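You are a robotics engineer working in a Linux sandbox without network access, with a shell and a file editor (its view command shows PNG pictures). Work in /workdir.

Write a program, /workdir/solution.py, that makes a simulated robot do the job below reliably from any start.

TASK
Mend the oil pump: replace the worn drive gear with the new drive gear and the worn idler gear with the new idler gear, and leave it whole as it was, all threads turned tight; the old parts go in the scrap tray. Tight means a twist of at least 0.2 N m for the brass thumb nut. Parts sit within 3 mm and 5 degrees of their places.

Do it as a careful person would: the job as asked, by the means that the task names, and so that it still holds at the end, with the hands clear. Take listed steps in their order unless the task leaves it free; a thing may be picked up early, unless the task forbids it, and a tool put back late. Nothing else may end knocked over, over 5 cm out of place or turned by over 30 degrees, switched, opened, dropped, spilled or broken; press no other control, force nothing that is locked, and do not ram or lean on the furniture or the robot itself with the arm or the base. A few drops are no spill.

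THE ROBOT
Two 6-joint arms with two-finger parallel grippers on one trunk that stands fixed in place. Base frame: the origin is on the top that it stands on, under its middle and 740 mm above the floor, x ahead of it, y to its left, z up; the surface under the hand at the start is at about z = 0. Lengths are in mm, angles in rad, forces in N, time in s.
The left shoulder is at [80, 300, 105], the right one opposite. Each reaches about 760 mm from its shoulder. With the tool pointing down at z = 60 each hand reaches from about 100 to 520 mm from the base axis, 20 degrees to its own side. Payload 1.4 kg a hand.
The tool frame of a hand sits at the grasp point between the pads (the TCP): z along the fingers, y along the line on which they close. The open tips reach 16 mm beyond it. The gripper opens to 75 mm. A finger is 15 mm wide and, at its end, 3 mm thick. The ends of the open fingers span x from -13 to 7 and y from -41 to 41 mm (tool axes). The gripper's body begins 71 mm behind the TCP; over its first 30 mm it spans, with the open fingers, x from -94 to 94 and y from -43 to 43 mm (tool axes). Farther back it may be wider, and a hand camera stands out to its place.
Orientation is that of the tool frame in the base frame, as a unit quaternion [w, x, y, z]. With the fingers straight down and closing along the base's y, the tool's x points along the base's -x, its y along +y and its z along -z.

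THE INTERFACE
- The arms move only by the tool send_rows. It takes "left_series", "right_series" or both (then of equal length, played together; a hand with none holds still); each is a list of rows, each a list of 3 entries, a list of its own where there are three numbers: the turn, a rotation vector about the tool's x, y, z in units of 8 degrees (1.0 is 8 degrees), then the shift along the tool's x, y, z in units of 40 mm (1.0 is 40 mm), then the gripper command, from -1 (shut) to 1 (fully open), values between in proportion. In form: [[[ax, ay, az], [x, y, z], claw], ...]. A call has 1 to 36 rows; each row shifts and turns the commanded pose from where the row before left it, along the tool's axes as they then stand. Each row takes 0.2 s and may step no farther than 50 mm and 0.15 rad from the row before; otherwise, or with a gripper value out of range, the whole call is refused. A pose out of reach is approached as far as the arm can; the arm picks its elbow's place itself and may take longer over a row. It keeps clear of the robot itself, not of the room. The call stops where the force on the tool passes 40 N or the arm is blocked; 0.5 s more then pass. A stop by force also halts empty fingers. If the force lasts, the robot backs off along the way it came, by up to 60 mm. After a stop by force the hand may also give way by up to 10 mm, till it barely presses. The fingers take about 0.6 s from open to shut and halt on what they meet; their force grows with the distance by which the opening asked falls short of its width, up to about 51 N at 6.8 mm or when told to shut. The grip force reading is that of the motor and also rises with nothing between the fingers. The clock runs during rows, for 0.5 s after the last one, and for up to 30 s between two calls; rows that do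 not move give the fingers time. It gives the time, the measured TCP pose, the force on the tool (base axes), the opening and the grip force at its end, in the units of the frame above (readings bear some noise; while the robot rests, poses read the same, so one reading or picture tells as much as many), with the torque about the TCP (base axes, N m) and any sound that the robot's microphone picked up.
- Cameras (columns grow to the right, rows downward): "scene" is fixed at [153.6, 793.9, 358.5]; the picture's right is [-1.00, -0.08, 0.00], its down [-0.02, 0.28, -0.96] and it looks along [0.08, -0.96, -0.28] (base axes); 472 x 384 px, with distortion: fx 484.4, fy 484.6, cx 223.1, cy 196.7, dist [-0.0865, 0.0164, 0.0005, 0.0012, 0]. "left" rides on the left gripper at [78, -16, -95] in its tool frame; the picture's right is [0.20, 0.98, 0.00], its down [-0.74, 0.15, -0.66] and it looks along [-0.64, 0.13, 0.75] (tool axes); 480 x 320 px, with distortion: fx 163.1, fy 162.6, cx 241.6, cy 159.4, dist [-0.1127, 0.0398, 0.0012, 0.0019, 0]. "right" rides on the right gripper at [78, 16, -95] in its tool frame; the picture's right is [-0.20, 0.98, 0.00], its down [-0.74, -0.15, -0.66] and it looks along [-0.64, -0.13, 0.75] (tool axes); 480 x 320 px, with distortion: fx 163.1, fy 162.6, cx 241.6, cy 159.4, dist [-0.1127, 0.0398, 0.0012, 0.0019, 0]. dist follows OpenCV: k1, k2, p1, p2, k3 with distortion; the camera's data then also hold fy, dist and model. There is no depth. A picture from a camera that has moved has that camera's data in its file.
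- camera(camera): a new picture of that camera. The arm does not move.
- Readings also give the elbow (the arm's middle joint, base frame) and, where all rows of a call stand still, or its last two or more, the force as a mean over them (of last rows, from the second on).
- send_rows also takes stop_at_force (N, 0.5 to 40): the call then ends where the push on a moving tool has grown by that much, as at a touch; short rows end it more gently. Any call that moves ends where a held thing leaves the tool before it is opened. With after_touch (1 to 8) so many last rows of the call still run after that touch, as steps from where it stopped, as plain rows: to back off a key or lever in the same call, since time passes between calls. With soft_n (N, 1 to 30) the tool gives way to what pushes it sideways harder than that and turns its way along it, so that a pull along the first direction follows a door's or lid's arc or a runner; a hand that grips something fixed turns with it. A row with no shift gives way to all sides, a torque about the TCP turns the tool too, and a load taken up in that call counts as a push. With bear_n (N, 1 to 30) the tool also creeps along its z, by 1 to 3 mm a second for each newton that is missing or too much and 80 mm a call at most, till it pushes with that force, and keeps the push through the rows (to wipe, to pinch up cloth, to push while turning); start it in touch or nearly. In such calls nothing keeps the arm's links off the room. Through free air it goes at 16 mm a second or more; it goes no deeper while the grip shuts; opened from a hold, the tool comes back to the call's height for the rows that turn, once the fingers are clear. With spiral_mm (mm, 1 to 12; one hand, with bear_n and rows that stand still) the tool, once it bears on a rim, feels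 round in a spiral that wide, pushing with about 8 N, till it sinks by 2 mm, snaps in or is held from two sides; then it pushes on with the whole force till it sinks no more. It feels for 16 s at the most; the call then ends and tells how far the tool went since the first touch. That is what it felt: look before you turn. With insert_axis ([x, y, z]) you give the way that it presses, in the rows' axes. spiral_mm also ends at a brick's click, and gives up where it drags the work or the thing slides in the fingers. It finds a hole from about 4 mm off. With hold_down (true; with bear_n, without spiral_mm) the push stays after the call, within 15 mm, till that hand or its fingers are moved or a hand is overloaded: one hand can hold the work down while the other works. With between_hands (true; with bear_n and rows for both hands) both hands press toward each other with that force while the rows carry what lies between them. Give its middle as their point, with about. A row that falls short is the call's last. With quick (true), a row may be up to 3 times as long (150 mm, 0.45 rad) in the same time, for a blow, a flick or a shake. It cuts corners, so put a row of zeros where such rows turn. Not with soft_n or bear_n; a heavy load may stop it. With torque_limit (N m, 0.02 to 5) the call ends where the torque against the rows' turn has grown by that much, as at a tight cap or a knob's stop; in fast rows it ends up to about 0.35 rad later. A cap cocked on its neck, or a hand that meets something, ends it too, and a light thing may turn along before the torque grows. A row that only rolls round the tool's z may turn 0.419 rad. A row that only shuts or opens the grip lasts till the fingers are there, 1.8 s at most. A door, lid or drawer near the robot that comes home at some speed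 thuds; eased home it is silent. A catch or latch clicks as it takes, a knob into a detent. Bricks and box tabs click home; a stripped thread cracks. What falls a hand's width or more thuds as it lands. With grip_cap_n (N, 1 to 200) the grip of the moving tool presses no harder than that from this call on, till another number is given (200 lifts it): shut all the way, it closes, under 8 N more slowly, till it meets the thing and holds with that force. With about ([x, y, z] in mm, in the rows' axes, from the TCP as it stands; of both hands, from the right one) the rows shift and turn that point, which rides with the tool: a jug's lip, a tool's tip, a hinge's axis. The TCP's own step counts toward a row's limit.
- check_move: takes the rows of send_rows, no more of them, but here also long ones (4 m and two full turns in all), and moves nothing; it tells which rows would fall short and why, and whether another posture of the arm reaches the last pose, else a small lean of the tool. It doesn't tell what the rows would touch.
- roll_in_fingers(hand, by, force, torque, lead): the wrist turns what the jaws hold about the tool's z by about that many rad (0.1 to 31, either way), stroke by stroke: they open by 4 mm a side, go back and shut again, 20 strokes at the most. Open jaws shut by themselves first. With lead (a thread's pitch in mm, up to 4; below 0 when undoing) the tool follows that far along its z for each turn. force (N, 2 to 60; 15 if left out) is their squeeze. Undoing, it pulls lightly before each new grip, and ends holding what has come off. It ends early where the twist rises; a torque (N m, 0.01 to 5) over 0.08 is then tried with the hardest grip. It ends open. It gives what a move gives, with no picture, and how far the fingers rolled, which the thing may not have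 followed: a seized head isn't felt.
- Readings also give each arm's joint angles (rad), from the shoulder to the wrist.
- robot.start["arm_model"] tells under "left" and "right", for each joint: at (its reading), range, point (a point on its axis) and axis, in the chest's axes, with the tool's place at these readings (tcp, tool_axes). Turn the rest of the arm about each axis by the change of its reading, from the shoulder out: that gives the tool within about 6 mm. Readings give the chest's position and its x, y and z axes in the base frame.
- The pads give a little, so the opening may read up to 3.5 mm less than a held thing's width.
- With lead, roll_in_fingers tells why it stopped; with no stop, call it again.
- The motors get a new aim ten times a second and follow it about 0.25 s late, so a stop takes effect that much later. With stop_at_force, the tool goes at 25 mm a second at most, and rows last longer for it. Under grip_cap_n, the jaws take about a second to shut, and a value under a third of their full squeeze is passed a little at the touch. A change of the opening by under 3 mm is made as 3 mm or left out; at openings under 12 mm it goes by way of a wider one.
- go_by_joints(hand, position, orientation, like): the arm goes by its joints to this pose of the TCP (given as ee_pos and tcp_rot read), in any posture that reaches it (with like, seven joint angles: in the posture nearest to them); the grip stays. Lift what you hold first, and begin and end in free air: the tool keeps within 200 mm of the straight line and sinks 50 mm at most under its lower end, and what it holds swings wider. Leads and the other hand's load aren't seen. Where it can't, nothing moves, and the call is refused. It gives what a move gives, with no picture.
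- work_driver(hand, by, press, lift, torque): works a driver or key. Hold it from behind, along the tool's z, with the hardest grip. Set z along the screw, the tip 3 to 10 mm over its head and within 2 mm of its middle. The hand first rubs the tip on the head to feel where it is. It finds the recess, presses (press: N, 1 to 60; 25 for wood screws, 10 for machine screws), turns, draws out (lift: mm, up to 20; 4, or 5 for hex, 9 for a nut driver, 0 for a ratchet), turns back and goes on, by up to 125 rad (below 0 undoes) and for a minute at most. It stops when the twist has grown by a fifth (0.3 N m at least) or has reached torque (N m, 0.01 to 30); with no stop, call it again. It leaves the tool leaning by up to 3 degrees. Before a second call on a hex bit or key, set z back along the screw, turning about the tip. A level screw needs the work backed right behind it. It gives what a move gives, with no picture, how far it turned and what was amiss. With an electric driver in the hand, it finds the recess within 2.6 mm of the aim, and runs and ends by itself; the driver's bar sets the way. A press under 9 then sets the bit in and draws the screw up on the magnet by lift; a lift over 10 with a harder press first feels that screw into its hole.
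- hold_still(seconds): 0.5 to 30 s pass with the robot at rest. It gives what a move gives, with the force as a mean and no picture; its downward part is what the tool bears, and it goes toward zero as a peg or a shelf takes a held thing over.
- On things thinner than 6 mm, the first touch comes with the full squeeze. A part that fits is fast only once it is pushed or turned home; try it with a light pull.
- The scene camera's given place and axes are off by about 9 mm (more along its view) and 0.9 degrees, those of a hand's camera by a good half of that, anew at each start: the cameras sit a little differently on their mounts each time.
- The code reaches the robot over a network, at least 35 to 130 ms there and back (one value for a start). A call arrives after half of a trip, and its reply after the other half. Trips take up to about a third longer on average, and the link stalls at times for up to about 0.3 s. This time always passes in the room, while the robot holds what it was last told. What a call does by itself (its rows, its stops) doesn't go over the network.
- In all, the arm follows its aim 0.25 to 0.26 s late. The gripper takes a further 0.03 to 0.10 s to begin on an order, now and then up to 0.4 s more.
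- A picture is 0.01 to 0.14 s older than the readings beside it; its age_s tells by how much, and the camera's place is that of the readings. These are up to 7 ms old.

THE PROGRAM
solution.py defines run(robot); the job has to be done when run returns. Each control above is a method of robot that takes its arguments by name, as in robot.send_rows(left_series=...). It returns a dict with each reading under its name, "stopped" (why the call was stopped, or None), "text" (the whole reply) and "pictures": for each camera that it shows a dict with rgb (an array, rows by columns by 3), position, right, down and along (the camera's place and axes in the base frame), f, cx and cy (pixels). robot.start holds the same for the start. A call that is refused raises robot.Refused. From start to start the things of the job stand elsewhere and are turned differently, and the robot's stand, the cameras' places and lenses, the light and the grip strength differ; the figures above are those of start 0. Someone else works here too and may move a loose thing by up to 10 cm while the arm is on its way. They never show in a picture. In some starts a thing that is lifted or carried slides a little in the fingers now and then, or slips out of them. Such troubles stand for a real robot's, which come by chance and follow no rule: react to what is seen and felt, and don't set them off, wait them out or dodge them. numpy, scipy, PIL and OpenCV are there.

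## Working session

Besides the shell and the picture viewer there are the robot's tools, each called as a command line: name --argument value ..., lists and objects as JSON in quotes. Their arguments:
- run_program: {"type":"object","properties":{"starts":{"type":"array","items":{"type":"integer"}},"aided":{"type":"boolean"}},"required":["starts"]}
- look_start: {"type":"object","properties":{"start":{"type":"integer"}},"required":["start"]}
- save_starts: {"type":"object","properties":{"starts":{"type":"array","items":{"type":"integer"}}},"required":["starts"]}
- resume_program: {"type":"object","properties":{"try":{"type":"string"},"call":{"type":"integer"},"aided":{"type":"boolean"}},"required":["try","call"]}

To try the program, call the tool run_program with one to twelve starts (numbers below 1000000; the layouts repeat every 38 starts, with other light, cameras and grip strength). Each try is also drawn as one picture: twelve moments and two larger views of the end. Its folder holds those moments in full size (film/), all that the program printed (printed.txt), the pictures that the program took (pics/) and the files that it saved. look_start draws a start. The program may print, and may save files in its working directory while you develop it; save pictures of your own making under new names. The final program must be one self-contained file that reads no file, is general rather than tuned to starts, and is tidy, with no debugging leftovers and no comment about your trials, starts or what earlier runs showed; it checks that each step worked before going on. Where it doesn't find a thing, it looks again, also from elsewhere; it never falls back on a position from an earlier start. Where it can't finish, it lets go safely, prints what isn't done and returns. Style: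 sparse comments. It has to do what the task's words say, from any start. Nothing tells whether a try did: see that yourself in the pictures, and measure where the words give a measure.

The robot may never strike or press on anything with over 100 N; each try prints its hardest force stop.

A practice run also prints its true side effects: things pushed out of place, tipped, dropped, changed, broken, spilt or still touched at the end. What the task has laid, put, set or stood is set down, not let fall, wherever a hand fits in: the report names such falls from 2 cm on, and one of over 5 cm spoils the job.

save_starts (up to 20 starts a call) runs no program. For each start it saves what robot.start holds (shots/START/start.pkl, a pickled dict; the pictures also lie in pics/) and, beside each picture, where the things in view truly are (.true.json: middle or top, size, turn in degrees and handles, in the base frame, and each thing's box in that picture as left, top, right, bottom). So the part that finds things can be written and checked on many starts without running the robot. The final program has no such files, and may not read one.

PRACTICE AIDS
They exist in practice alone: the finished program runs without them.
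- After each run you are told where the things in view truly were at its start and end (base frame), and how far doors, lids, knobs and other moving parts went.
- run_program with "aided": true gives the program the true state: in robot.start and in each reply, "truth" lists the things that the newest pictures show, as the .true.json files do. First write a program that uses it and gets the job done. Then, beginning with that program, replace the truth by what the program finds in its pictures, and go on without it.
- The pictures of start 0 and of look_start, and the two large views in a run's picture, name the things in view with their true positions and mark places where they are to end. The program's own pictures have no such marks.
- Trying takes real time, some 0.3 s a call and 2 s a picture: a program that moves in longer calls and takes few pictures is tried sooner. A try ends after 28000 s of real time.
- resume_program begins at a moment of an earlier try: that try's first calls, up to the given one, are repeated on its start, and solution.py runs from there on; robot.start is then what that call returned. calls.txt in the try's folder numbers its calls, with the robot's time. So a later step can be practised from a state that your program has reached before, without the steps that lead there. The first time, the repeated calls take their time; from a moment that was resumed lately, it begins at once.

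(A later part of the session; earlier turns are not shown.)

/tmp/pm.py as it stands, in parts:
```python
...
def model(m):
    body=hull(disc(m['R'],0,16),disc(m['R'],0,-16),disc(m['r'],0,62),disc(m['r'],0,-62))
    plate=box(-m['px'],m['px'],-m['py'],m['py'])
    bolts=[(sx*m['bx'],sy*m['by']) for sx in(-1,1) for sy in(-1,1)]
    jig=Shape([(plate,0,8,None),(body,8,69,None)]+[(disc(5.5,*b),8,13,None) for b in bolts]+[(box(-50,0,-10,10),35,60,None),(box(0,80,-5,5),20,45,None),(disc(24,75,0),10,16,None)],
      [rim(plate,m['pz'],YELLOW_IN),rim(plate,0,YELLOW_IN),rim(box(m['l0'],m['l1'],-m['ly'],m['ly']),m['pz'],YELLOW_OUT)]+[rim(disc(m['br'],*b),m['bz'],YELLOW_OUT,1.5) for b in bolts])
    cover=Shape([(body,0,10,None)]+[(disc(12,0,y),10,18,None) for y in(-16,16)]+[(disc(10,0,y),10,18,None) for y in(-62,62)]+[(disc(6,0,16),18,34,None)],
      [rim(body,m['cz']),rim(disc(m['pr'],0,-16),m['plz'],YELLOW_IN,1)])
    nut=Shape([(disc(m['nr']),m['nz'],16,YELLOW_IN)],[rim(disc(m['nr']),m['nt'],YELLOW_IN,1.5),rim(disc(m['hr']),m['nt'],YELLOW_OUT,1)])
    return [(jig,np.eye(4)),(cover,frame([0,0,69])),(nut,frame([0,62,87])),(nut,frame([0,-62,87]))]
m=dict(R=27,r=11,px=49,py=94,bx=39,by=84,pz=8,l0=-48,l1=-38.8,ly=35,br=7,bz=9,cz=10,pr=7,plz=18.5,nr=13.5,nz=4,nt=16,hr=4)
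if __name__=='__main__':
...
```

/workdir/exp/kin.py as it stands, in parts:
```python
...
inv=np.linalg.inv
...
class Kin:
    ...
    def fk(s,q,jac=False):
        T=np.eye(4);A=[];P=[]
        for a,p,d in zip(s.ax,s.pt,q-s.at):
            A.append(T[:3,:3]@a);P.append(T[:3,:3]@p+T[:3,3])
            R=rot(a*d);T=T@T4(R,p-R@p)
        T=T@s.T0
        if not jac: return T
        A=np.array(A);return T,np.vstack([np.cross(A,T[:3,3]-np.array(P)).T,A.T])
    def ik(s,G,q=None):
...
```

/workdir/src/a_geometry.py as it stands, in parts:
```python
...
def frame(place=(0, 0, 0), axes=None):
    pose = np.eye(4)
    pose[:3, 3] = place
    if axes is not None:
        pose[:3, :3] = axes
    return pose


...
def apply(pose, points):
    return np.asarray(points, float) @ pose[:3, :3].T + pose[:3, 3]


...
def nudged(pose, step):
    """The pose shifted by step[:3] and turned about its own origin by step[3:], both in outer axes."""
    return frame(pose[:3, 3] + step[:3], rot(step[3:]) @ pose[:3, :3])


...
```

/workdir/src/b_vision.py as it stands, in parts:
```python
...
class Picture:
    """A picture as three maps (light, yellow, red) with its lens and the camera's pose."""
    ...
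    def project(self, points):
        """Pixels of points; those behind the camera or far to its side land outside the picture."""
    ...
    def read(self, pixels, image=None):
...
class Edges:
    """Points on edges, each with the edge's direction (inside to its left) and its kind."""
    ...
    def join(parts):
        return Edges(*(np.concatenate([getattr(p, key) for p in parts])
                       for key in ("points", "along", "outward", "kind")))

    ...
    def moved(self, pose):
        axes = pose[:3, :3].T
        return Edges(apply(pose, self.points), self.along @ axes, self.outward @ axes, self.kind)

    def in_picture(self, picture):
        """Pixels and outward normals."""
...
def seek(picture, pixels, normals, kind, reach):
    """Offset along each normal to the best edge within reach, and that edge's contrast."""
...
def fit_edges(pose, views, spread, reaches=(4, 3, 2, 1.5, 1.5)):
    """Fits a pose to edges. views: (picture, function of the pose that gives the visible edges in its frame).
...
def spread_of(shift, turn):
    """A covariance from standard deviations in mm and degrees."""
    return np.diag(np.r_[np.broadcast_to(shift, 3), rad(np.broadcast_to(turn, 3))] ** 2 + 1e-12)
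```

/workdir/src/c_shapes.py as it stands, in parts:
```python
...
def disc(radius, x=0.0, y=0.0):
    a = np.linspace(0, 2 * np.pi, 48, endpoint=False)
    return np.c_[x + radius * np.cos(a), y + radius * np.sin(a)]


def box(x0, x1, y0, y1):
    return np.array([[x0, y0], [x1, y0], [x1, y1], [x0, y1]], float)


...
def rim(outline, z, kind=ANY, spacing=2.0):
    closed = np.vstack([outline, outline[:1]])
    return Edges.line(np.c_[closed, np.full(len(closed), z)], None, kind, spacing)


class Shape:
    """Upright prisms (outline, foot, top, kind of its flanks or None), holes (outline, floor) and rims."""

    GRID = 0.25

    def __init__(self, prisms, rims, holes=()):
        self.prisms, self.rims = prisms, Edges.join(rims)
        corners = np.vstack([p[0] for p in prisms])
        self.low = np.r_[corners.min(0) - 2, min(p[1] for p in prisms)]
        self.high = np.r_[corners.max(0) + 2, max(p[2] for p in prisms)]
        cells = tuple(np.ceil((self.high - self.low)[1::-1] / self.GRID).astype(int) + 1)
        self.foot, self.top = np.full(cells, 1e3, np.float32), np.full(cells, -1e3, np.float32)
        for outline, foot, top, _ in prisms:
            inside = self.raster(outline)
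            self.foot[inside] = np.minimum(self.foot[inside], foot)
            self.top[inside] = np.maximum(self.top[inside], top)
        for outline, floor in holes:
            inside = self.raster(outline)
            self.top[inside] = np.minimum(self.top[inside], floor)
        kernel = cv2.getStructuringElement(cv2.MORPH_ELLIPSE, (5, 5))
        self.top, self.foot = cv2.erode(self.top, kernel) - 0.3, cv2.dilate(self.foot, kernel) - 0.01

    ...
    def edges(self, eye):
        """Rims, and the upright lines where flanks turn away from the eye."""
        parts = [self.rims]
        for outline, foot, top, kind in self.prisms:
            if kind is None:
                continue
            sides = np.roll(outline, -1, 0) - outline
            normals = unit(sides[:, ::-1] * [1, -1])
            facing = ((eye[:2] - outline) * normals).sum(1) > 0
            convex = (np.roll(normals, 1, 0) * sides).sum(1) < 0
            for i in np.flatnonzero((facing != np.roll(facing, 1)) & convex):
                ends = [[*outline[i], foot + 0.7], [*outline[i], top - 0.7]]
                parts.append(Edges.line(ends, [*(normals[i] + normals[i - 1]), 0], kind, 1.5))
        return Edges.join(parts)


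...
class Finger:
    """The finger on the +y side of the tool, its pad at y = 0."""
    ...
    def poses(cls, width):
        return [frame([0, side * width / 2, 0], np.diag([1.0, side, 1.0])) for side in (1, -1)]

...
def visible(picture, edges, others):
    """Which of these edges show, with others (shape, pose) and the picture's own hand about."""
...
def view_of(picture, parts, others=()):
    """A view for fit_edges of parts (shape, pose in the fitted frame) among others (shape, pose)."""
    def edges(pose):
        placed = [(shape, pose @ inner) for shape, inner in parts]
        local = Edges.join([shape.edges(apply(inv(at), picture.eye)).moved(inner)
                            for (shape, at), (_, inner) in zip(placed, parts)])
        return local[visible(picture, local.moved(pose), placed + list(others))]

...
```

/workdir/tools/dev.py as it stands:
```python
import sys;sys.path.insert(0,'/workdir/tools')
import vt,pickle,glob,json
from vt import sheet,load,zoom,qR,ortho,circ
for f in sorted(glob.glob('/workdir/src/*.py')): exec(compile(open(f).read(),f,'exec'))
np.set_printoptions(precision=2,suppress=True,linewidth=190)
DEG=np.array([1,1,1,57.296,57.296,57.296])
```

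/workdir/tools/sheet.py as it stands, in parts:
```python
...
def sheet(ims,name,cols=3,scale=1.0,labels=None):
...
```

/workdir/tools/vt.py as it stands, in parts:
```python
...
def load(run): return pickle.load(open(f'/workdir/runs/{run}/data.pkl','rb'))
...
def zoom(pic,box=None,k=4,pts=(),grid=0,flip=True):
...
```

View /workdir/view/a.png

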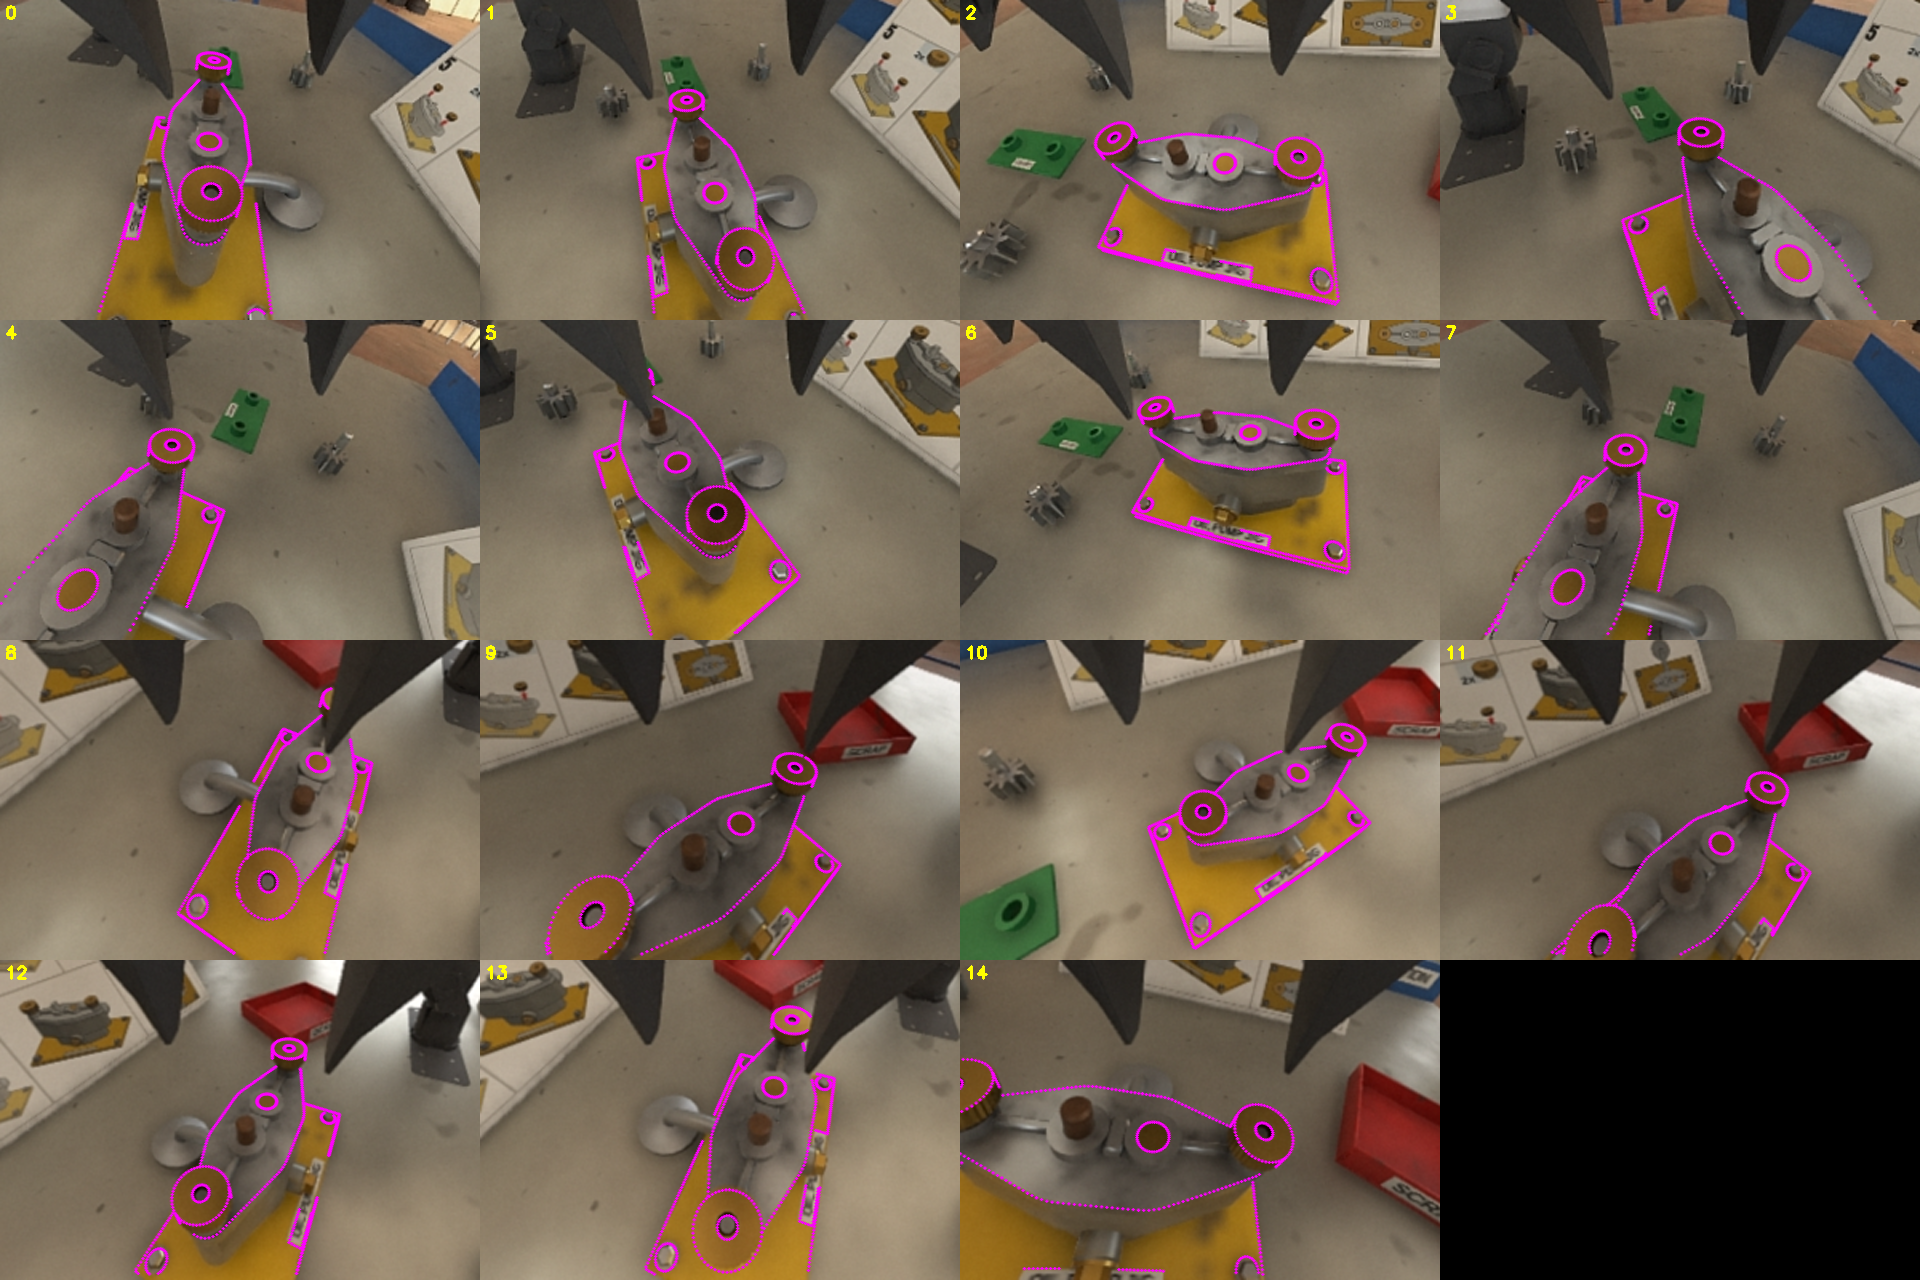

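```bash
cd /workdir; cat > tools/refine.py <<'E'
def refine(model,m,free,items,iters=3,reach=2,prior=None,SP=None):
    """items: dicts with picture p, pose (of the parts' frame), others. model(m)->parts"""
    SP=spread_of(10,3) if SP is None else SP
    for it in range(iters):
        parts=model(m);pert=[model({**m,k:m[k]+1e-3}) for k in free]
        n=len(free);H=np.zeros((n,n));b=np.zeros(n);rs=[]
        for o in items:
            p=o['p'];sel=o.get('sel',lambda P:P)
            f=fit_edges(o['pose'],[view_of(p,sel(parts),o.get('others',()))],o.get('SP',SP),(reach,reach,1.5,1.5));o['pose']=T=f.pose;o['f']=f
            def loc(parts): return Edges.join([s.edges(apply(inv(T@i),p.eye)).moved(i) for s,i in sel(parts)])
            e0=loc(parts);e=e0.moved(T)
            vis=visible(p,e,[(s,T@i) for s,i in sel(parts)]+list(o.get('others',())))
            e=e[vis];px,nr=e.in_picture(p);off,st=seek(p,px,nr,e.kind,reach)
            A=[]
            for q in pert:
                e1=loc(q)
                if len(e1)!=len(e0): A.append(np.zeros(len(e)));continue
                dd=((p.project(apply(T,e1.points[vis]))-px)*nr).sum(1)/1e-3
                A.append(np.where(np.abs(dd)<20,dd,0))
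            A=np.stack(A,-1)
            B=np.stack([((p.project(apply(nudged(T,1e-4*k),e0.points[vis]))-px)*nr).sum(1)/1e-4 for k in np.eye(6)],-1)
            W=(st/.2-.15).clip(0,1)/(1+(off/(.4*reach))**2)**2;rs.append(off[W>.1])
            BB=inv((B.T*W)@B+inv(o.get('SP',SP)));AB=(A.T*W)@B
            H+=(A.T*W)@A-AB@BB@AB.T;b+=(A.T*W)@off-AB@BB@((B.T*W)@off)
        d=np.linalg.solve(H+np.eye(n)*1,b)
        for k,x in zip(free,d): m[k]+=x
        print(it,round(np.concatenate(rs).std(),3),'support',np.mean([o['f'].support for o in items]).round(3),{k:round(float(m[k]),2) for k in free})
    print('sd',dict(zip(free,np.sqrt(np.diag(inv(H+np.eye(n)))).round(2).tolist())))
    return m
def overlay(o,parts,box=None,k=5,pad=12,step=1):
    p=o['p'];T=o['pose'];e=view_of(p,o.get('sel',lambda P:P)(parts),o.get('others',()))[1](T).moved(T);px=p.project(e.points)
    if box is None: box=(*(px.min(0)-pad),*(px.max(0)+pad))
    return zoom(dict(rgb=p.rgb),box,k,[(px[::step],(255,0,255))])
E
cat > /tmp/pm2.py <<'E'
__name__='x'
exec(open('/tmp/pm.py').read());exec(open('tools/refine.py').read())
F=pickle.load(open('/tmp/fits.pkl','rb'));items=[]
for o in F:
    s=o['s'];p=Picture(s['pic'],o['Tt']@o['mount']);p.hand=[(Finger,o['Tt']@f) for f in Finger.poses(75)]
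    items.append(dict(p=p,pose=frame([220,0,0])))
m=refine(model,m,[k for k in m if k not in('nt','nz','pz')],items,3)
m=refine(model,m,[k for k in m if k not in('nt','nz')],items,2,1.5)
pickle.dump(m,open('/tmp/m.pkl','wb'))
for o,i in zip(F,items): o['Tt']=frame([220,0,0])@inv(i['pose'])@o['Tt'];o['info']=i['f'].information
pickle.dump(F,open('/tmp/fits2.pkl','wb'))
sheet([overlay(items[i],model(m),k=5) for i in(6,18,30,0)],'a',2)
E
time python3 /tmp/pm2.py
```

```text
0 0.424 support 0.681 {'R': 26.97, 'r': 11.57, 'px': 49.39, 'py': 94.12, 'bx': 38.85, 'by': 83.7, 'l0': -47.68, 'l1': -38.01, 'ly': 35.13, 'br': 7.22, 'bz': 9.03, 'cz': 10.4, 'pr': 7.01, 'plz': 18.59, 'nr': 13.64, 'hr': 3.62}
1 0.395 support 0.741 {'R': 26.96, 'r': 11.81, 'px': 49.59, 'py': 94.21, 'bx': 38.74, 'by': 83.58, 'l0': -47.66, 'l1': -37.32, 'ly': 35.25, 'br': 7.37, 'bz': 9.15, 'cz': 10.62, 'pr': 7.02, 'plz': 18.75, 'nr': 13.73, 'hr': 3.27}
2 0.386 support 0.777 {'R': 26.97, 'r': 11.87, 'px': 49.7, 'py': 94.27, 'bx': 38.71, 'by': 83.53, 'l0': -47.69, 'l1': -37.18, 'ly': 35.28, 'br': 7.43, 'bz': 9.27, 'cz': 10.73, 'pr': 7.03, 'plz': 18.88, 'nr': 13.79, 'hr': 3.05}
sd {'R': 0.03, 'r': 0.04, 'px': 0.04, 'py': 0.05, 'bx': 0.05, 'by': 0.06, 'l0': 0.06, 'l1': 0.06, 'ly': 0.09, 'br': 0.03, 'bz': 0.12, 'cz': 0.07, 'pr': 0.02, 'plz': 0.07, 'nr': 0.02, 'hr': 0.04}
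0 0.32 support 0.791 {'R': 27.0, 'r': 11.93, 'px': 49.99, 'py': 94.7, 'bx': 38.85, 'by': 83.79, 'pz': 6.98, 'l0': -47.86, 'l1': -37.26, 'ly': 35.38, 'br': 7.49, 'bz': 8.63, 'cz': 10.6, 'pr': 7.03, 'plz': 18.83, 'nr': 13.81, 'hr': 2.96}
1 0.323 support 0.79 {'R': 27.02, 'r': 11.97, 'px': 50.3, 'py': 95.18, 'bx': 38.99, 'by': 84.06, 'pz': 5.59, 'l0': -47.86, 'l1': -37.26, 'ly': 35.38, 'br': 7.53, 'bz': 8.04, 'cz': 10.48, 'pr': 7.03, 'plz': 18.77, 'nr': 13.82, 'hr': 2.9}
sd {'R': 0.03, 'r': 0.04, 'px': 0.07, 'py': 0.11, 'bx': 0.06, 'by': 0.09, 'pz': 0.25, 'l0': 1.0, 'l1': 1.0, 'ly': 1.0, 'br': 0.03, 'bz': 0.2, 'cz': 0.08, 'pr': 0.03, 'plz': 0.08, 'nr': 0.02, 'hr': 0.04}
real	0m10.714s
user	0m10.548s
sys	0m0.287s
```

View /workdir/view/a.png

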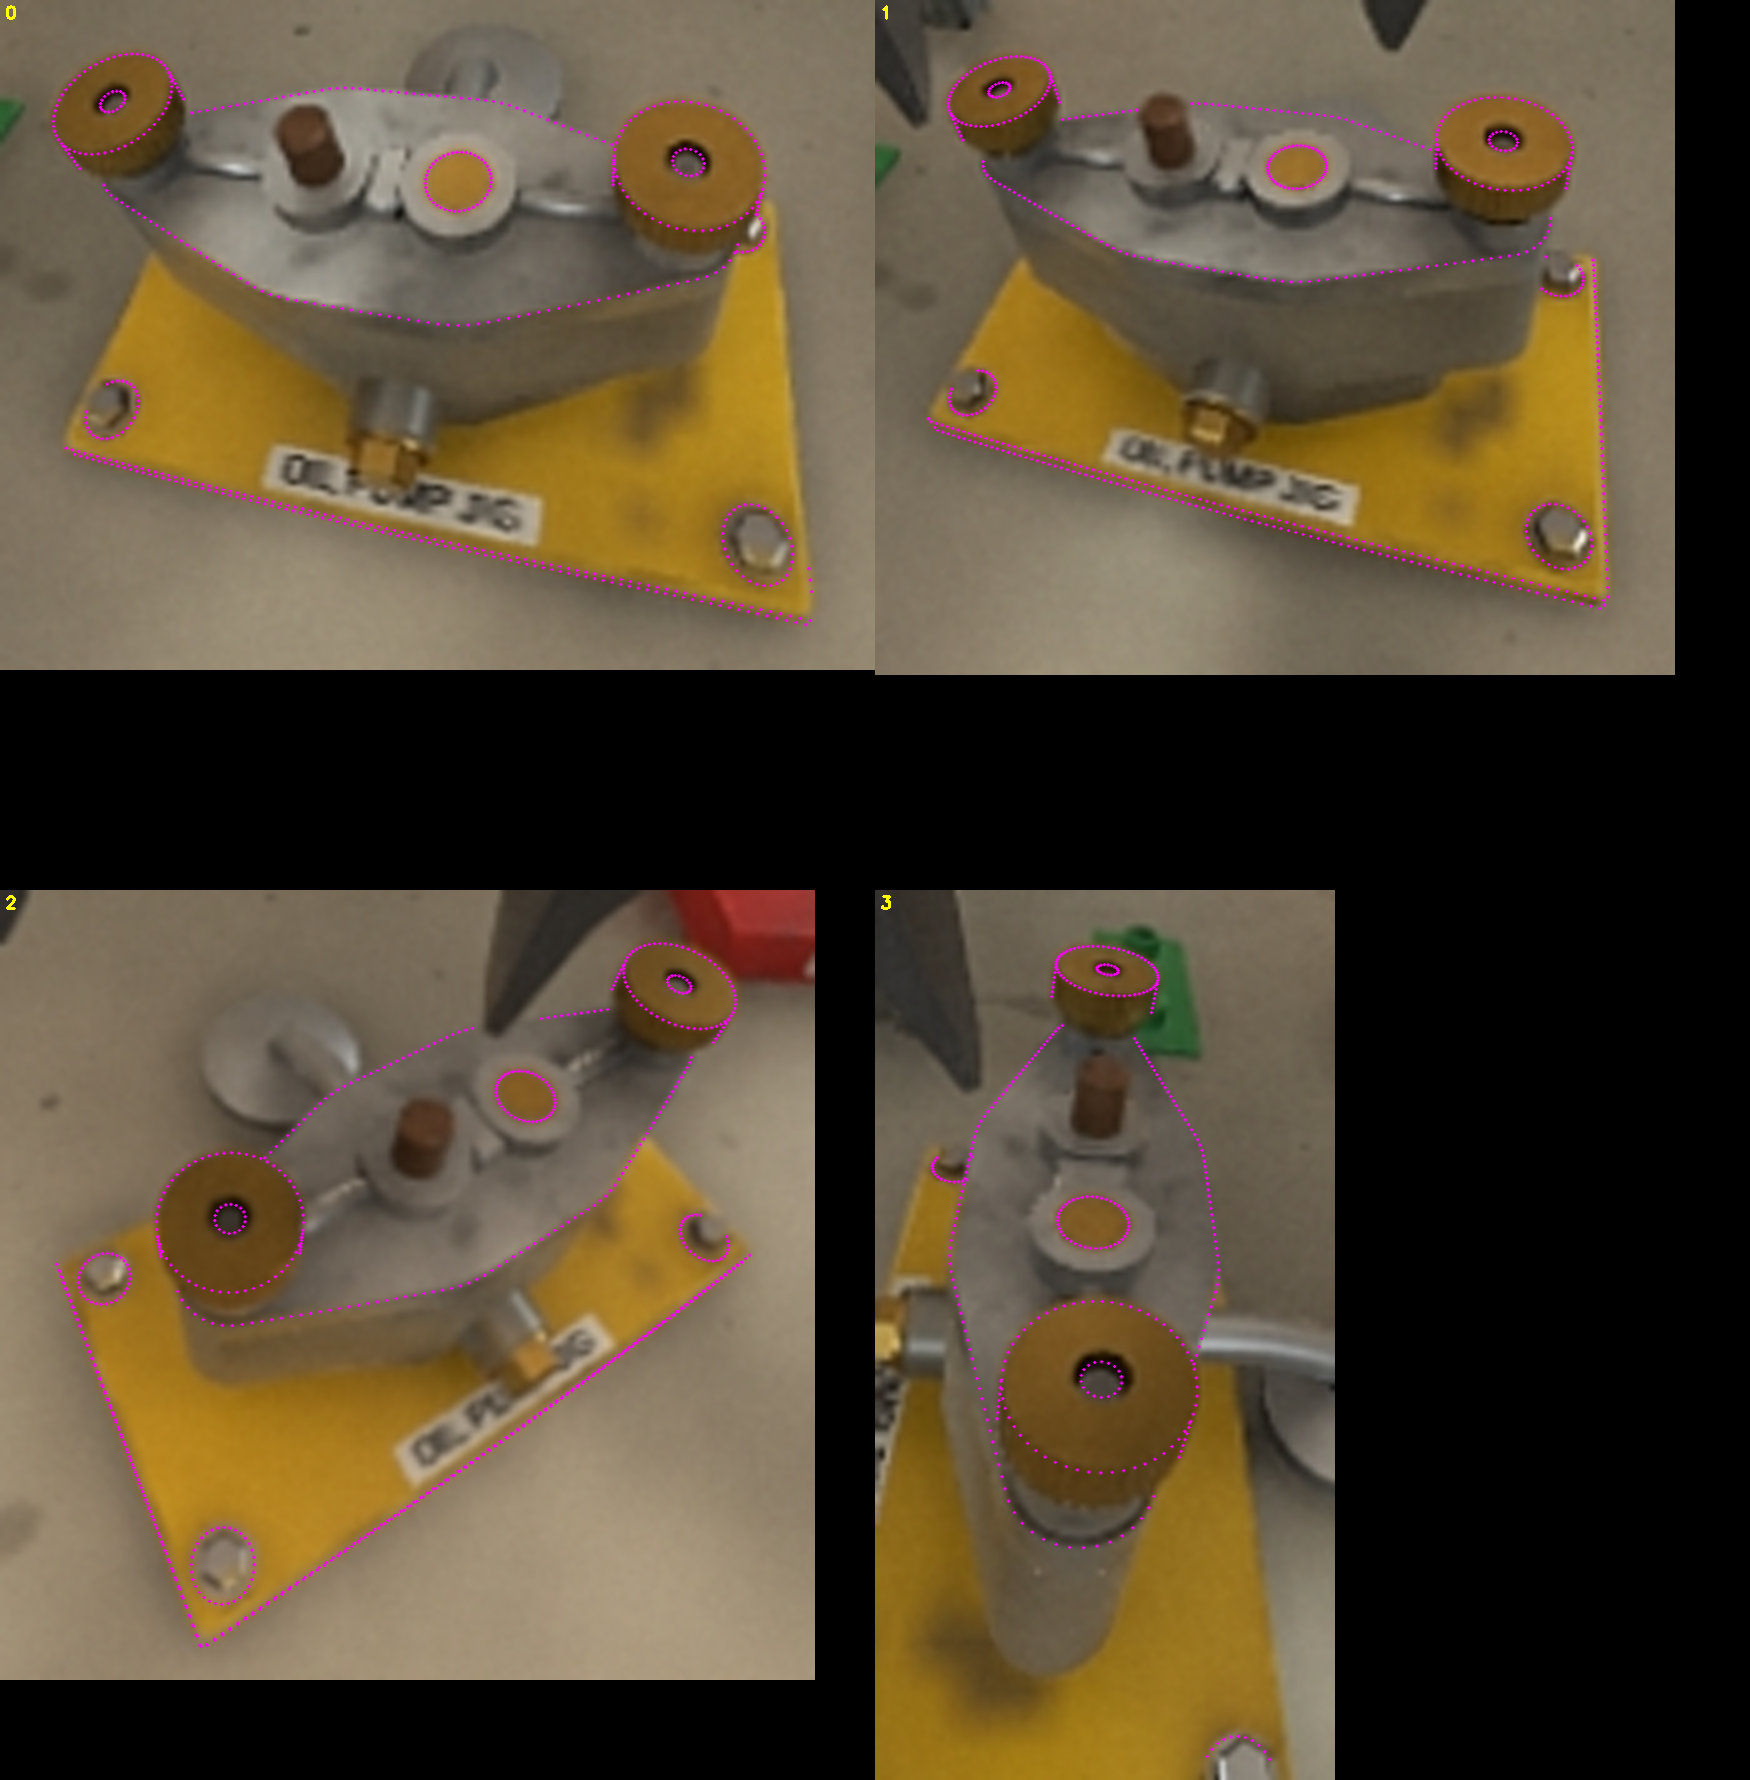

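```bash
cd /workdir; python3 - <<'E'
import re
s=open('src/c_shapes.py').read()
old=s[s.index('class Shape:'):s.index('        corners = np.vstack')]
new='''class Shape:
    """Upright prisms (outline, foot, top, kind of its outline or None), further rims, and holes (outline, floor)."""

    GRID = 0.25

    def __init__(self, prisms, rims=(), holes=(), spacing=1.5):
        self.prisms, self.rims = prisms, list(rims)
        self.ends = [(rim(outline, top, kind, spacing), rim(outline, foot, kind, spacing))
                     for outline, foot, top, kind in prisms if kind is not None]
'''
s=s.replace(old,new)
s=s.replace('''        """Rims, and the upright lines where flanks turn away from the eye."""
        parts = [self.rims]
''','''        """Rims, and the upright lines where flanks turn away from the eye."""
        parts = list(self.rims)
        for top, foot in self.ends:
            facing = ((eye - top.points) * top.outward).sum(1) > 0
            parts += [top[~facing], foot[facing]]
            if top.kind[0] == ANY:
                parts.append(top[facing])
''')
open('src/c_shapes.py','w').write(s)
s=open('/tmp/pm.py').read()
old=s[s.index("    jig=Shape"):s.index("    return [(jig")]
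new='''    jig=Shape([(plate,m['p0'],m['pz'],YELLOW_IN),(body,8,69,None)]+[(disc(5.5,*b),8,13,None) for b in bolts]+[(box(-50,0,-10,10),35,60,None),(box(0,80,-5,5),20,45,None),(disc(24,75,0),10,16,None)],
      [rim(box(m['l0'],m['l1'],-m['ly'],m['ly']),m['pz']+.2,YELLOW_OUT)]+[rim(disc(m['br'],*b),m['bz'],YELLOW_OUT,1.5) for b in bolts],spacing=2.5)
    cover=Shape([(body,0,10,None)]+[(disc(12,0,y),10,18,None) for y in(-16,16)]+[(disc(10,0,y),10,18,None) for y in(-62,62)]+[(disc(6,0,16),18,34,None)],
      [rim(body,m['cz']),rim(disc(m['pr'],0,-16),m['plz'],YELLOW_IN,1)])
    nut=Shape([(disc(m['nr']),m['nz'],m['nt'],YELLOW_IN)],[rim(disc(m['hr']),m['nt'],DARK_IN,1)])
'''
s=s.replace(old,new).replace("m=dict(R=27,r=11,px=49,py=94,","m=dict(p0=0,R=27,r=12,px=49.5,py=94.5,").replace("l1=-38.8","l1=-37.3").replace("br=7,","br=7.5,")
open('/tmp/pm.py','w').write(s)
s=open('/tmp/pm2.py').read()
s=s.replace("not in('nt','nz','pz')","not in('nt','pz','p0')").replace("not in('nt','nz')],items,2","not in('nt',)],items,4")
open('/tmp/pm2.py','w').write(s)
E
python3 /tmp/pm2.py
cat > /tmp/arm.py <<'E'
exec(open('/workdir/tools/dev.py').read())
import kin
F=pickle.load(open('/tmp/fits2.pkl','rb'));st=pickle.load(open('shots/10/start.pkl','rb'))
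for h in('right','left'):
    k=kin.Kin(st,h);G=[o for o in F if o['h']==h]
    A=[];y=[];lag=[]
    for o in G:
        q=k.ik(o['T']);_,Jm=k.fk(q,True);e=gap(o['T'],o['Tt'])
        qc=k.ik(o['s']['cmd'][h]);R=o['T'][:3,:3]
        dq=np.linalg.solve(Jm,e)
        print(h,e*DEG,'dq',(dq*1000).round(0),'lag',((qc-q)*1000).round(0),'sd',np.sqrt(np.diag(inv(o['info'])))*DEG)
        A.append(np.c_[Jm,np.block([[R,np.zeros((3,3))],[np.zeros((3,3)),R]]),Jm*np.sign(qc-q)]);y.append(e)
    for cols in (list(range(6)),list(range(12)),list(range(18))):
        W=np.array([1,1,1,100,100,100])
        AA=np.vstack([a[:,cols]*W[:,None] for a in A]);yy=np.concatenate([e*W for e in y])
        pr=1/np.r_[np.full(6,.03),np.full(3,1.5),np.full(3,.01),np.full(6,.01)][cols]
        x=np.linalg.solve(AA.T@AA+np.diag(pr**2)*.25,AA.T@yy)
        print(x*np.r_[np.full(6,1e3),1,1,1,np.full(9,1e3)][cols],'res',((yy-AA@x).reshape(-1,6)/W).std(0)*DEG)
E
python3 /tmp/arm.py
```

```text
0 0.377 support 0.831 {'R': 26.98, 'r': 11.95, 'px': 49.48, 'py': 94.19, 'bx': 38.75, 'by': 83.61, 'l0': -47.75, 'l1': -37.19, 'ly': 35.21, 'br': 7.49, 'bz': 9.02, 'cz': 10.13, 'pr': 7.02, 'plz': 18.32, 'nr': 13.52, 'nz': 4.66, 'hr': 4.0}
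1 0.363 support 0.855 {'R': 26.98, 'r': 11.93, 'px': 49.47, 'py': 94.07, 'bx': 38.65, 'by': 83.47, 'l0': -47.69, 'l1': -37.14, 'ly': 35.28, 'br': 7.48, 'bz': 9.03, 'cz': 10.17, 'pr': 7.03, 'plz': 18.3, 'nr': 13.53, 'nz': 5.14, 'hr': 4.0}
2 0.348 support 0.87 {'R': 26.98, 'r': 11.93, 'px': 49.47, 'py': 94.03, 'bx': 38.61, 'by': 83.42, 'l0': -47.67, 'l1': -37.13, 'ly': 35.3, 'br': 7.47, 'bz': 9.04, 'cz': 10.18, 'pr': 7.03, 'plz': 18.29, 'nr': 13.53, 'nz': 5.54, 'hr': 4.0}
sd {'R': 0.03, 'r': 0.04, 'px': 0.04, 'py': 0.05, 'bx': 0.05, 'by': 0.06, 'l0': 0.06, 'l1': 0.06, 'ly': 0.08, 'br': 0.03, 'bz': 0.12, 'cz': 0.06, 'pr': 0.02, 'plz': 0.07, 'nr': 0.02, 'nz': 0.1, 'hr': 0.02}
0 0.296 support 0.874 {'p0': 0.64, 'R': 26.98, 'r': 11.92, 'px': 49.5, 'py': 94.05, 'bx': 38.57, 'by': 83.39, 'pz': 7.93, 'l0': -47.63, 'l1': -37.09, 'ly': 35.3, 'br': 7.47, 'bz': 9.1, 'cz': 10.22, 'pr': 7.03, 'plz': 18.32, 'nr': 13.54, 'nz': 5.88, 'hr': 4.0}
1 0.289 support 0.874 {'p0': 1.01, 'R': 26.98, 'r': 11.91, 'px': 49.51, 'py': 94.05, 'bx': 38.55, 'by': 83.37, 'pz': 7.9, 'l0': -47.6, 'l1': -37.06, 'ly': 35.3, 'br': 7.47, 'bz': 9.13, 'cz': 10.25, 'pr': 7.02, 'plz': 18.33, 'nr': 13.56, 'nz': 6.15, 'hr': 4.01}
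2 0.285 support 0.873 {'p0': 1.21, 'R': 26.97, 'r': 11.9, 'px': 49.52, 'py': 94.05, 'bx': 38.54, 'by': 83.36, 'pz': 7.89, 'l0': -47.58, 'l1': -37.05, 'ly': 35.29, 'br': 7.47, 'bz': 9.16, 'cz': 10.27, 'pr': 7.02, 'plz': 18.34, 'nr': 13.57, 'nz': 6.33, 'hr': 4.01}
3 0.282 support 0.873 {'p0': 1.32, 'R': 26.97, 'r': 11.9, 'px': 49.52, 'py': 94.05, 'bx': 38.53, 'by': 83.35, 'pz': 7.89, 'l0': -47.57, 'l1': -37.03, 'ly': 35.29, 'br': 7.47, 'bz': 9.18, 'cz': 10.29, 'pr': 7.02, 'plz': 18.35, 'nr': 13.58, 'nz': 6.45, 'hr': 4.01}
sd {'p0': 0.38, 'R': 0.03, 'r': 0.04, 'px': 0.08, 'py': 0.11, 'bx': 0.07, 'by': 0.1, 'pz': 0.23, 'l0': 0.08, 'l1': 0.07, 'ly': 0.09, 'br': 0.03, 'bz': 0.22, 'cz': 0.08, 'pr': 0.03, 'plz': 0.07, 'nr': 0.02, 'nz': 0.1, 'hr': 0.02}
right [-0.79  7.28  1.95  0.27 -2.98  1.31] dq [ 37.  -4.   8. -32.  46.  -4.] lag [  6.  19.  12. -22.  -4. -10.] sd [0.19 0.39 0.32 0.15 0.12 0.12]
right [-1.49  9.19  0.69  0.53 -2.96  1.77] dq [ 42.  -9.  15. -40.  41.   2.] lag [ -3.  20. -23.  21. -12.  -7.] sd [0.2  0.26 0.32 0.13 0.13 0.12]
right [-0.51  7.63 -0.69  0.56 -3.    1.78] dq [ 35.  -5.  12. -38.  43.  -6.] lag [  9.  19. -20. -24.  16.  11.] sd [0.19 0.18 0.27 0.1  0.14 0.11]
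right [-2.53  8.44  0.59  0.61 -3.11  1.64] dq [ 41. -11.  16. -40.  45.  -0.] lag [ -1.  22. -22.  19.   4.  -4.] sd [0.19 0.41 0.43 0.18 0.14 0.12]
right [-1.56  7.93 -1.19  0.48 -3.2   2.03] dq [ 38. -13.  21. -43.  43.  -2.] lag [ -4.  20. -16.  16. -11.  14.] sd [0.19 0.21 0.37 0.13 0.15 0.12]
right [-1.1   7.9  -1.46  0.61 -3.16  1.81] dq [ 32.  -9.  18. -42.  45.  -6.] lag [  5.  21. -19.  17.  -1.  12.] sd [0.24 0.34 0.38 0.22 0.16 0.16]
right [-1.74  6.3  -1.43 -0.16 -3.37  1.89] dq [ 42. -11.  16. -36.  50.  -2.] lag [ -2. -27.  19. -26. -12.  19.] sd [0.14 0.17 0.28 0.13 0.13 0.11]
right [ 0.24  5.62 -1.39  0.   -3.23  1.49] dq [ 36. -10.  15. -37.  47.  -1.] lag [  9. -20.  11. -21. -10. -13.] sd [0.15 0.19 0.29 0.12 0.14 0.11]
right [-1.99  6.73  0.04  0.83 -3.29  1.63] dq [ 34. -11.  21. -44.  48. -12.] lag [ 10.  19. -20. -29.  25.  -6.] sd [0.29 0.34 0.31 0.19 0.17 0.22]
right [-3.63  7.9   0.31  0.54 -3.07  1.84] dq [ 38.  -5.  13. -37.  45. -13.] lag [ -6.  19. -20. -21.  11.  -9.] sd [0.35 0.42 0.43 0.24 0.19 0.24]
right [-1.12  7.47 -0.21  0.18 -3.24  1.75] dq [ 36. -11.  19. -42.  45. -10.] lag [ -2. -25.   5.  24. -17.   9.] sd [0.26 0.51 0.43 0.21 0.16 0.14]
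right [-1.15  6.44 -1.55 -0.16 -3.28  1.36] dq [ 36.  -4.   8. -32.  52.  -3.] lag [  8. -22. -14.  19.  -3.  13.] sd [0.15 0.17 0.26 0.14 0.13 0.12]
right [-2.15  9.11  0.32  0.26 -2.62  1.31] dq [ 31.   5.   5. -32.  41.  -7.] lag [ 10. -22.  14. -27.   9. -12.] sd [0.3  0.44 0.5  0.24 0.19 0.18]
right [-2.99  7.04  0.27 -0.07 -3.39  1.43] dq [ 39.  -7.  12. -32.  54.  -7.] lag [ -6.   2.  13. -25. -16.  19.] sd [0.41 0.35 0.37 0.23 0.22 0.21]
right [-2.01  7.41 -1.79  0.43 -3.28  2.19] dq [ 40. -11.  15. -40.  45.  -2.] lag [ -7.  17. -13.  16. -20.  12.] sd [0.17 0.17 0.33 0.14 0.15 0.13]
right [-1.23  7.68 -0.66  0.2  -3.09  1.94] dq [ 39. -11.  17. -39.  43.  -3.] lag [ -5. -26.  15. -24. -16.  -7.] sd [0.15 0.21 0.37 0.12 0.12 0.11]
right [-0.87  7.84  0.    0.58 -2.69  1.55] dq [ 31.  -6.  14. -37.  37.  -5.] lag [  9.  17. -20. -25.  13.  -4.] sd [0.17 0.43 0.36 0.2  0.12 0.11]
right [-1.36  6.34 -0.67  0.36 -3.14  1.6 ] dq [ 33.  -8.  15. -37.  46. -10.] lag [ 10.  15. -15. -32.  19.  18.] sd [0.24 0.2  0.25 0.15 0.17 0.16]
right [-3.01  7.23 -1.27  0.19 -3.23  1.85] dq [ 47.  -6.  10. -34.  50.   1.] lag [ -5. -20.  15. -20.   1.  19.] sd [0.21 0.2  0.32 0.15 0.19 0.16]
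right [-0.55  6.43 -0.79  0.1  -3.3   1.79] dq [ 37. -17.  21. -42.  44.  -2.] lag [ -2.  13. -12.  14. -17.  -2.] sd [0.15 0.22 0.26 0.11 0.11 0.1 ]
right [-1.79  6.06 -0.94  0.07 -3.19  1.48] dq [ 34.  -5.  11. -32.  48.  -9.] lag [  5.  17. -16. -25.  19.  17.] sd [0.14 0.13 0.19 0.12 0.12 0.13]
right [-1.66  8.87  0.03  0.6  -2.69  1.35] dq [ 30.  -3.  15. -40.  39.  -6.] lag [10. -5.  3. 15. 21. -4.] sd [0.26 0.49 0.55 0.25 0.17 0.17]
[ 34.97  -6.12  12.51 -35.93  42.38  -6.45] res [1.22 0.72 0.7  0.23 0.2  0.18]
[ 31.93   1.23   4.29 -27.85  35.65  -8.42   0.05   0.02  -0.38   7.11  -9.39  -0.97] res [1.17 0.68 0.48 0.29 0.1  0.2 ]
[ 33.28   0.97   3.46 -26.4   36.99  -7.66  -0.14  -0.23   0.     6.14  -9.6   -0.41  -2.92  -0.69   0.01  -0.76  -0.36  -1.05] res [0.66 0.59 0.46 0.27 0.1  0.17]
left [ 2.47  5.23 -3.65  1.13 -0.58  0.92] dq [-6. -5. 17. -3. 21.  6.] lag [  5.  16. -16. -26.  -1.  12.] sd [0.16 0.2  0.32 0.14 0.14 0.12]
left [ 2.37  4.76 -4.95  1.69 -0.49  1.15] dq [-0.  3.  8. 10. 28. 12.] lag [  6.  17. -18. -22.  17.  14.] sd [0.15 0.17 0.28 0.13 0.13 0.11]
left [ 2.4   3.98 -2.46  0.86 -0.29  1.23] dq [-7. -0. 12. -2. 13. 13.] lag [  9.  18.  -8.  14.  21. -15.] sd [0.15 0.2  0.37 0.14 0.12 0.12]
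left [ 1.88  5.05 -4.04  1.22 -0.39  0.93] dq [-4. -0. 15.  0. 20.  7.] lag [  8. -24.  16. -24.  20.  14.] sd [0.14 0.16 0.27 0.1  0.12 0.1 ]
left [ 2.95  4.31 -3.87  1.58 -0.97  1.17] dq [ 0.  1. 10.  5. 31. 16.] lag [  8.  17. -16.  19.   2.  18.] sd [0.18 0.18 0.31 0.15 0.15 0.13]
left [ 2.28  5.46 -4.07  1.19 -0.26  1.26] dq [-6. -2. 16.  2. 19. 11.] lag [  9.  -6.  23. -29.  -1. -18.] sd [0.25 0.25 0.28 0.16 0.17 0.13]
left [ 2.44  5.46 -5.04  1.04 -0.3   0.86] dq [-7. -5. 22. -2. 15.  3.] lag [  9. -17.  24. -29.  14.  12.] sd [0.18 0.17 0.31 0.11 0.15 0.12]
left [ 2.05  5.18 -3.5   1.06 -0.36  1.23] dq [-6. -1. 15.  1. 17. 12.] lag [  8. -15.  23.  13.   4. -14.] sd [0.2  0.22 0.4  0.14 0.14 0.13]
left [ 0.92  3.64 -2.5   1.08 -0.72  0.69] dq [ 1. -4. 15. -3. 23. 11.] lag [ -9.   9. -10.  16. -21.  13.] sd [0.16 0.21 0.36 0.13 0.13 0.1 ]
left [ 1.99  4.88 -2.43  1.33 -0.48  1.23] dq [-4.  3. 10.  4. 20. 16.] lag [  9.  16.  14.  -9.  -7. -16.] sd [0.2  0.19 0.39 0.15 0.14 0.12]
left [ 0.99  4.93 -4.26  1.2   0.06  1.02] dq [-4.  2. 11.  5. 14.  9.] lag [  2. -22.  21. -31.  -8. -15.] sd [0.18 0.26 0.35 0.14 0.12 0.12]
left [ 0.44  3.99 -3.59  1.22 -0.45  0.83] dq [ 2. -2. 15.  1. 22. 10.] lag [ -7.  16. -16.  18. -13.  16.] sd [0.25 0.48 0.49 0.24 0.15 0.16]
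left [ 0.48  3.84 -4.28  1.46 -0.38  0.75] dq [ 3.  2. 12.  4. 24.  9.] lag [ -5. -29.  21. -26. -21.  15.] sd [0.24 0.2  0.24 0.15 0.16 0.12]
left [ 2.13  4.52 -3.54  1.14 -0.65  1.19] dq [-2. -4. 20. -3. 22. 15.] lag [  8.   9.  -4.  11.  17. -16.] sd [0.2  0.25 0.2  0.21 0.14 0.14]
left [ 1.7   5.06 -4.28  1.27 -0.31  1.2 ] dq [-3. -0. 16.  2. 19. 12.] lag [  7. -26.  20. -26.  13. -19.] sd [0.18 0.27 0.38 0.14 0.13 0.11]
left [ 0.09  4.59 -3.2   1.2  -0.43  0.7 ] dq [ 2. -4. 15.  2. 21.  8.] lag [ -7.  13. -16. -26. -21.  13.] sd [0.16 0.24 0.36 0.13 0.12 0.1 ]
left [ 1.08  3.85 -2.85  1.34 -0.78  0.73] dq [ 3. -2. 11.  2. 27. 11.] lag [ -7.   4.  18.  15. -22.  16.] sd [0.12 0.16 0.25 0.13 0.11 0.1 ]
left [ 2.78  4.76 -2.68  1.19 -0.45  1.25] dq [-6.  2. 10.  3. 18. 14.] lag [  8.  19. -14.  16.  -1. -16.] sd [0.15 0.24 0.32 0.14 0.12 0.11]
left [ 3.43  3.65 -3.43  1.11 -0.85  1.07] dq [-5.  3. 14. -5. 21. 14.] lag [  6. -32.  22.  13.  -4. -17.] sd [0.19 0.2  0.4  0.15 0.14 0.12]
left [ 0.71  3.07 -2.84  1.37 -0.86  0.72] dq [ 5. -0. 11.  2. 27. 14.] lag [ -7.  18. -14.  16.  -5.  12.] sd [0.16 0.19 0.27 0.16 0.13 0.12]
left [ 0.74  3.9  -5.37  1.67 -0.49  0.8 ] dq [ 4.  5.  9.  6. 28.  9.] lag [ -8. -32.  20. -28. -21.  14.] sd [0.16 0.15 0.14 0.13 0.11 0.1 ]
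left [ 1.    3.26 -4.35  1.6  -0.68  0.88] dq [ 6.  2.  8.  4. 32. 13.] lag [ -7. -27.  19.  20. -22.  17.] sd [0.12 0.17 0.23 0.15 0.1  0.1 ]
[-1.47 -0.85 14.41  0.62 21.77 11.06] res [0.8  0.68 0.55 0.22 0.24 0.26]
[-1.76  5.41 16.46 -3.29 21.52  9.94  0.36 -0.06 -2.62  0.77 -5.48 -0.98] res [0.73 0.62 0.56 0.17 0.16 0.27]
[-1.21  4.93 13.67  1.4  20.65 10.15 -0.19 -0.09 -1.63  0.39 -6.73 -0.95 -2.92 -1.46 -0.52 -1.33 -0.98 -2.3 ] res [0.36 0.41 0.4  0.14 0.12 0.13]
```

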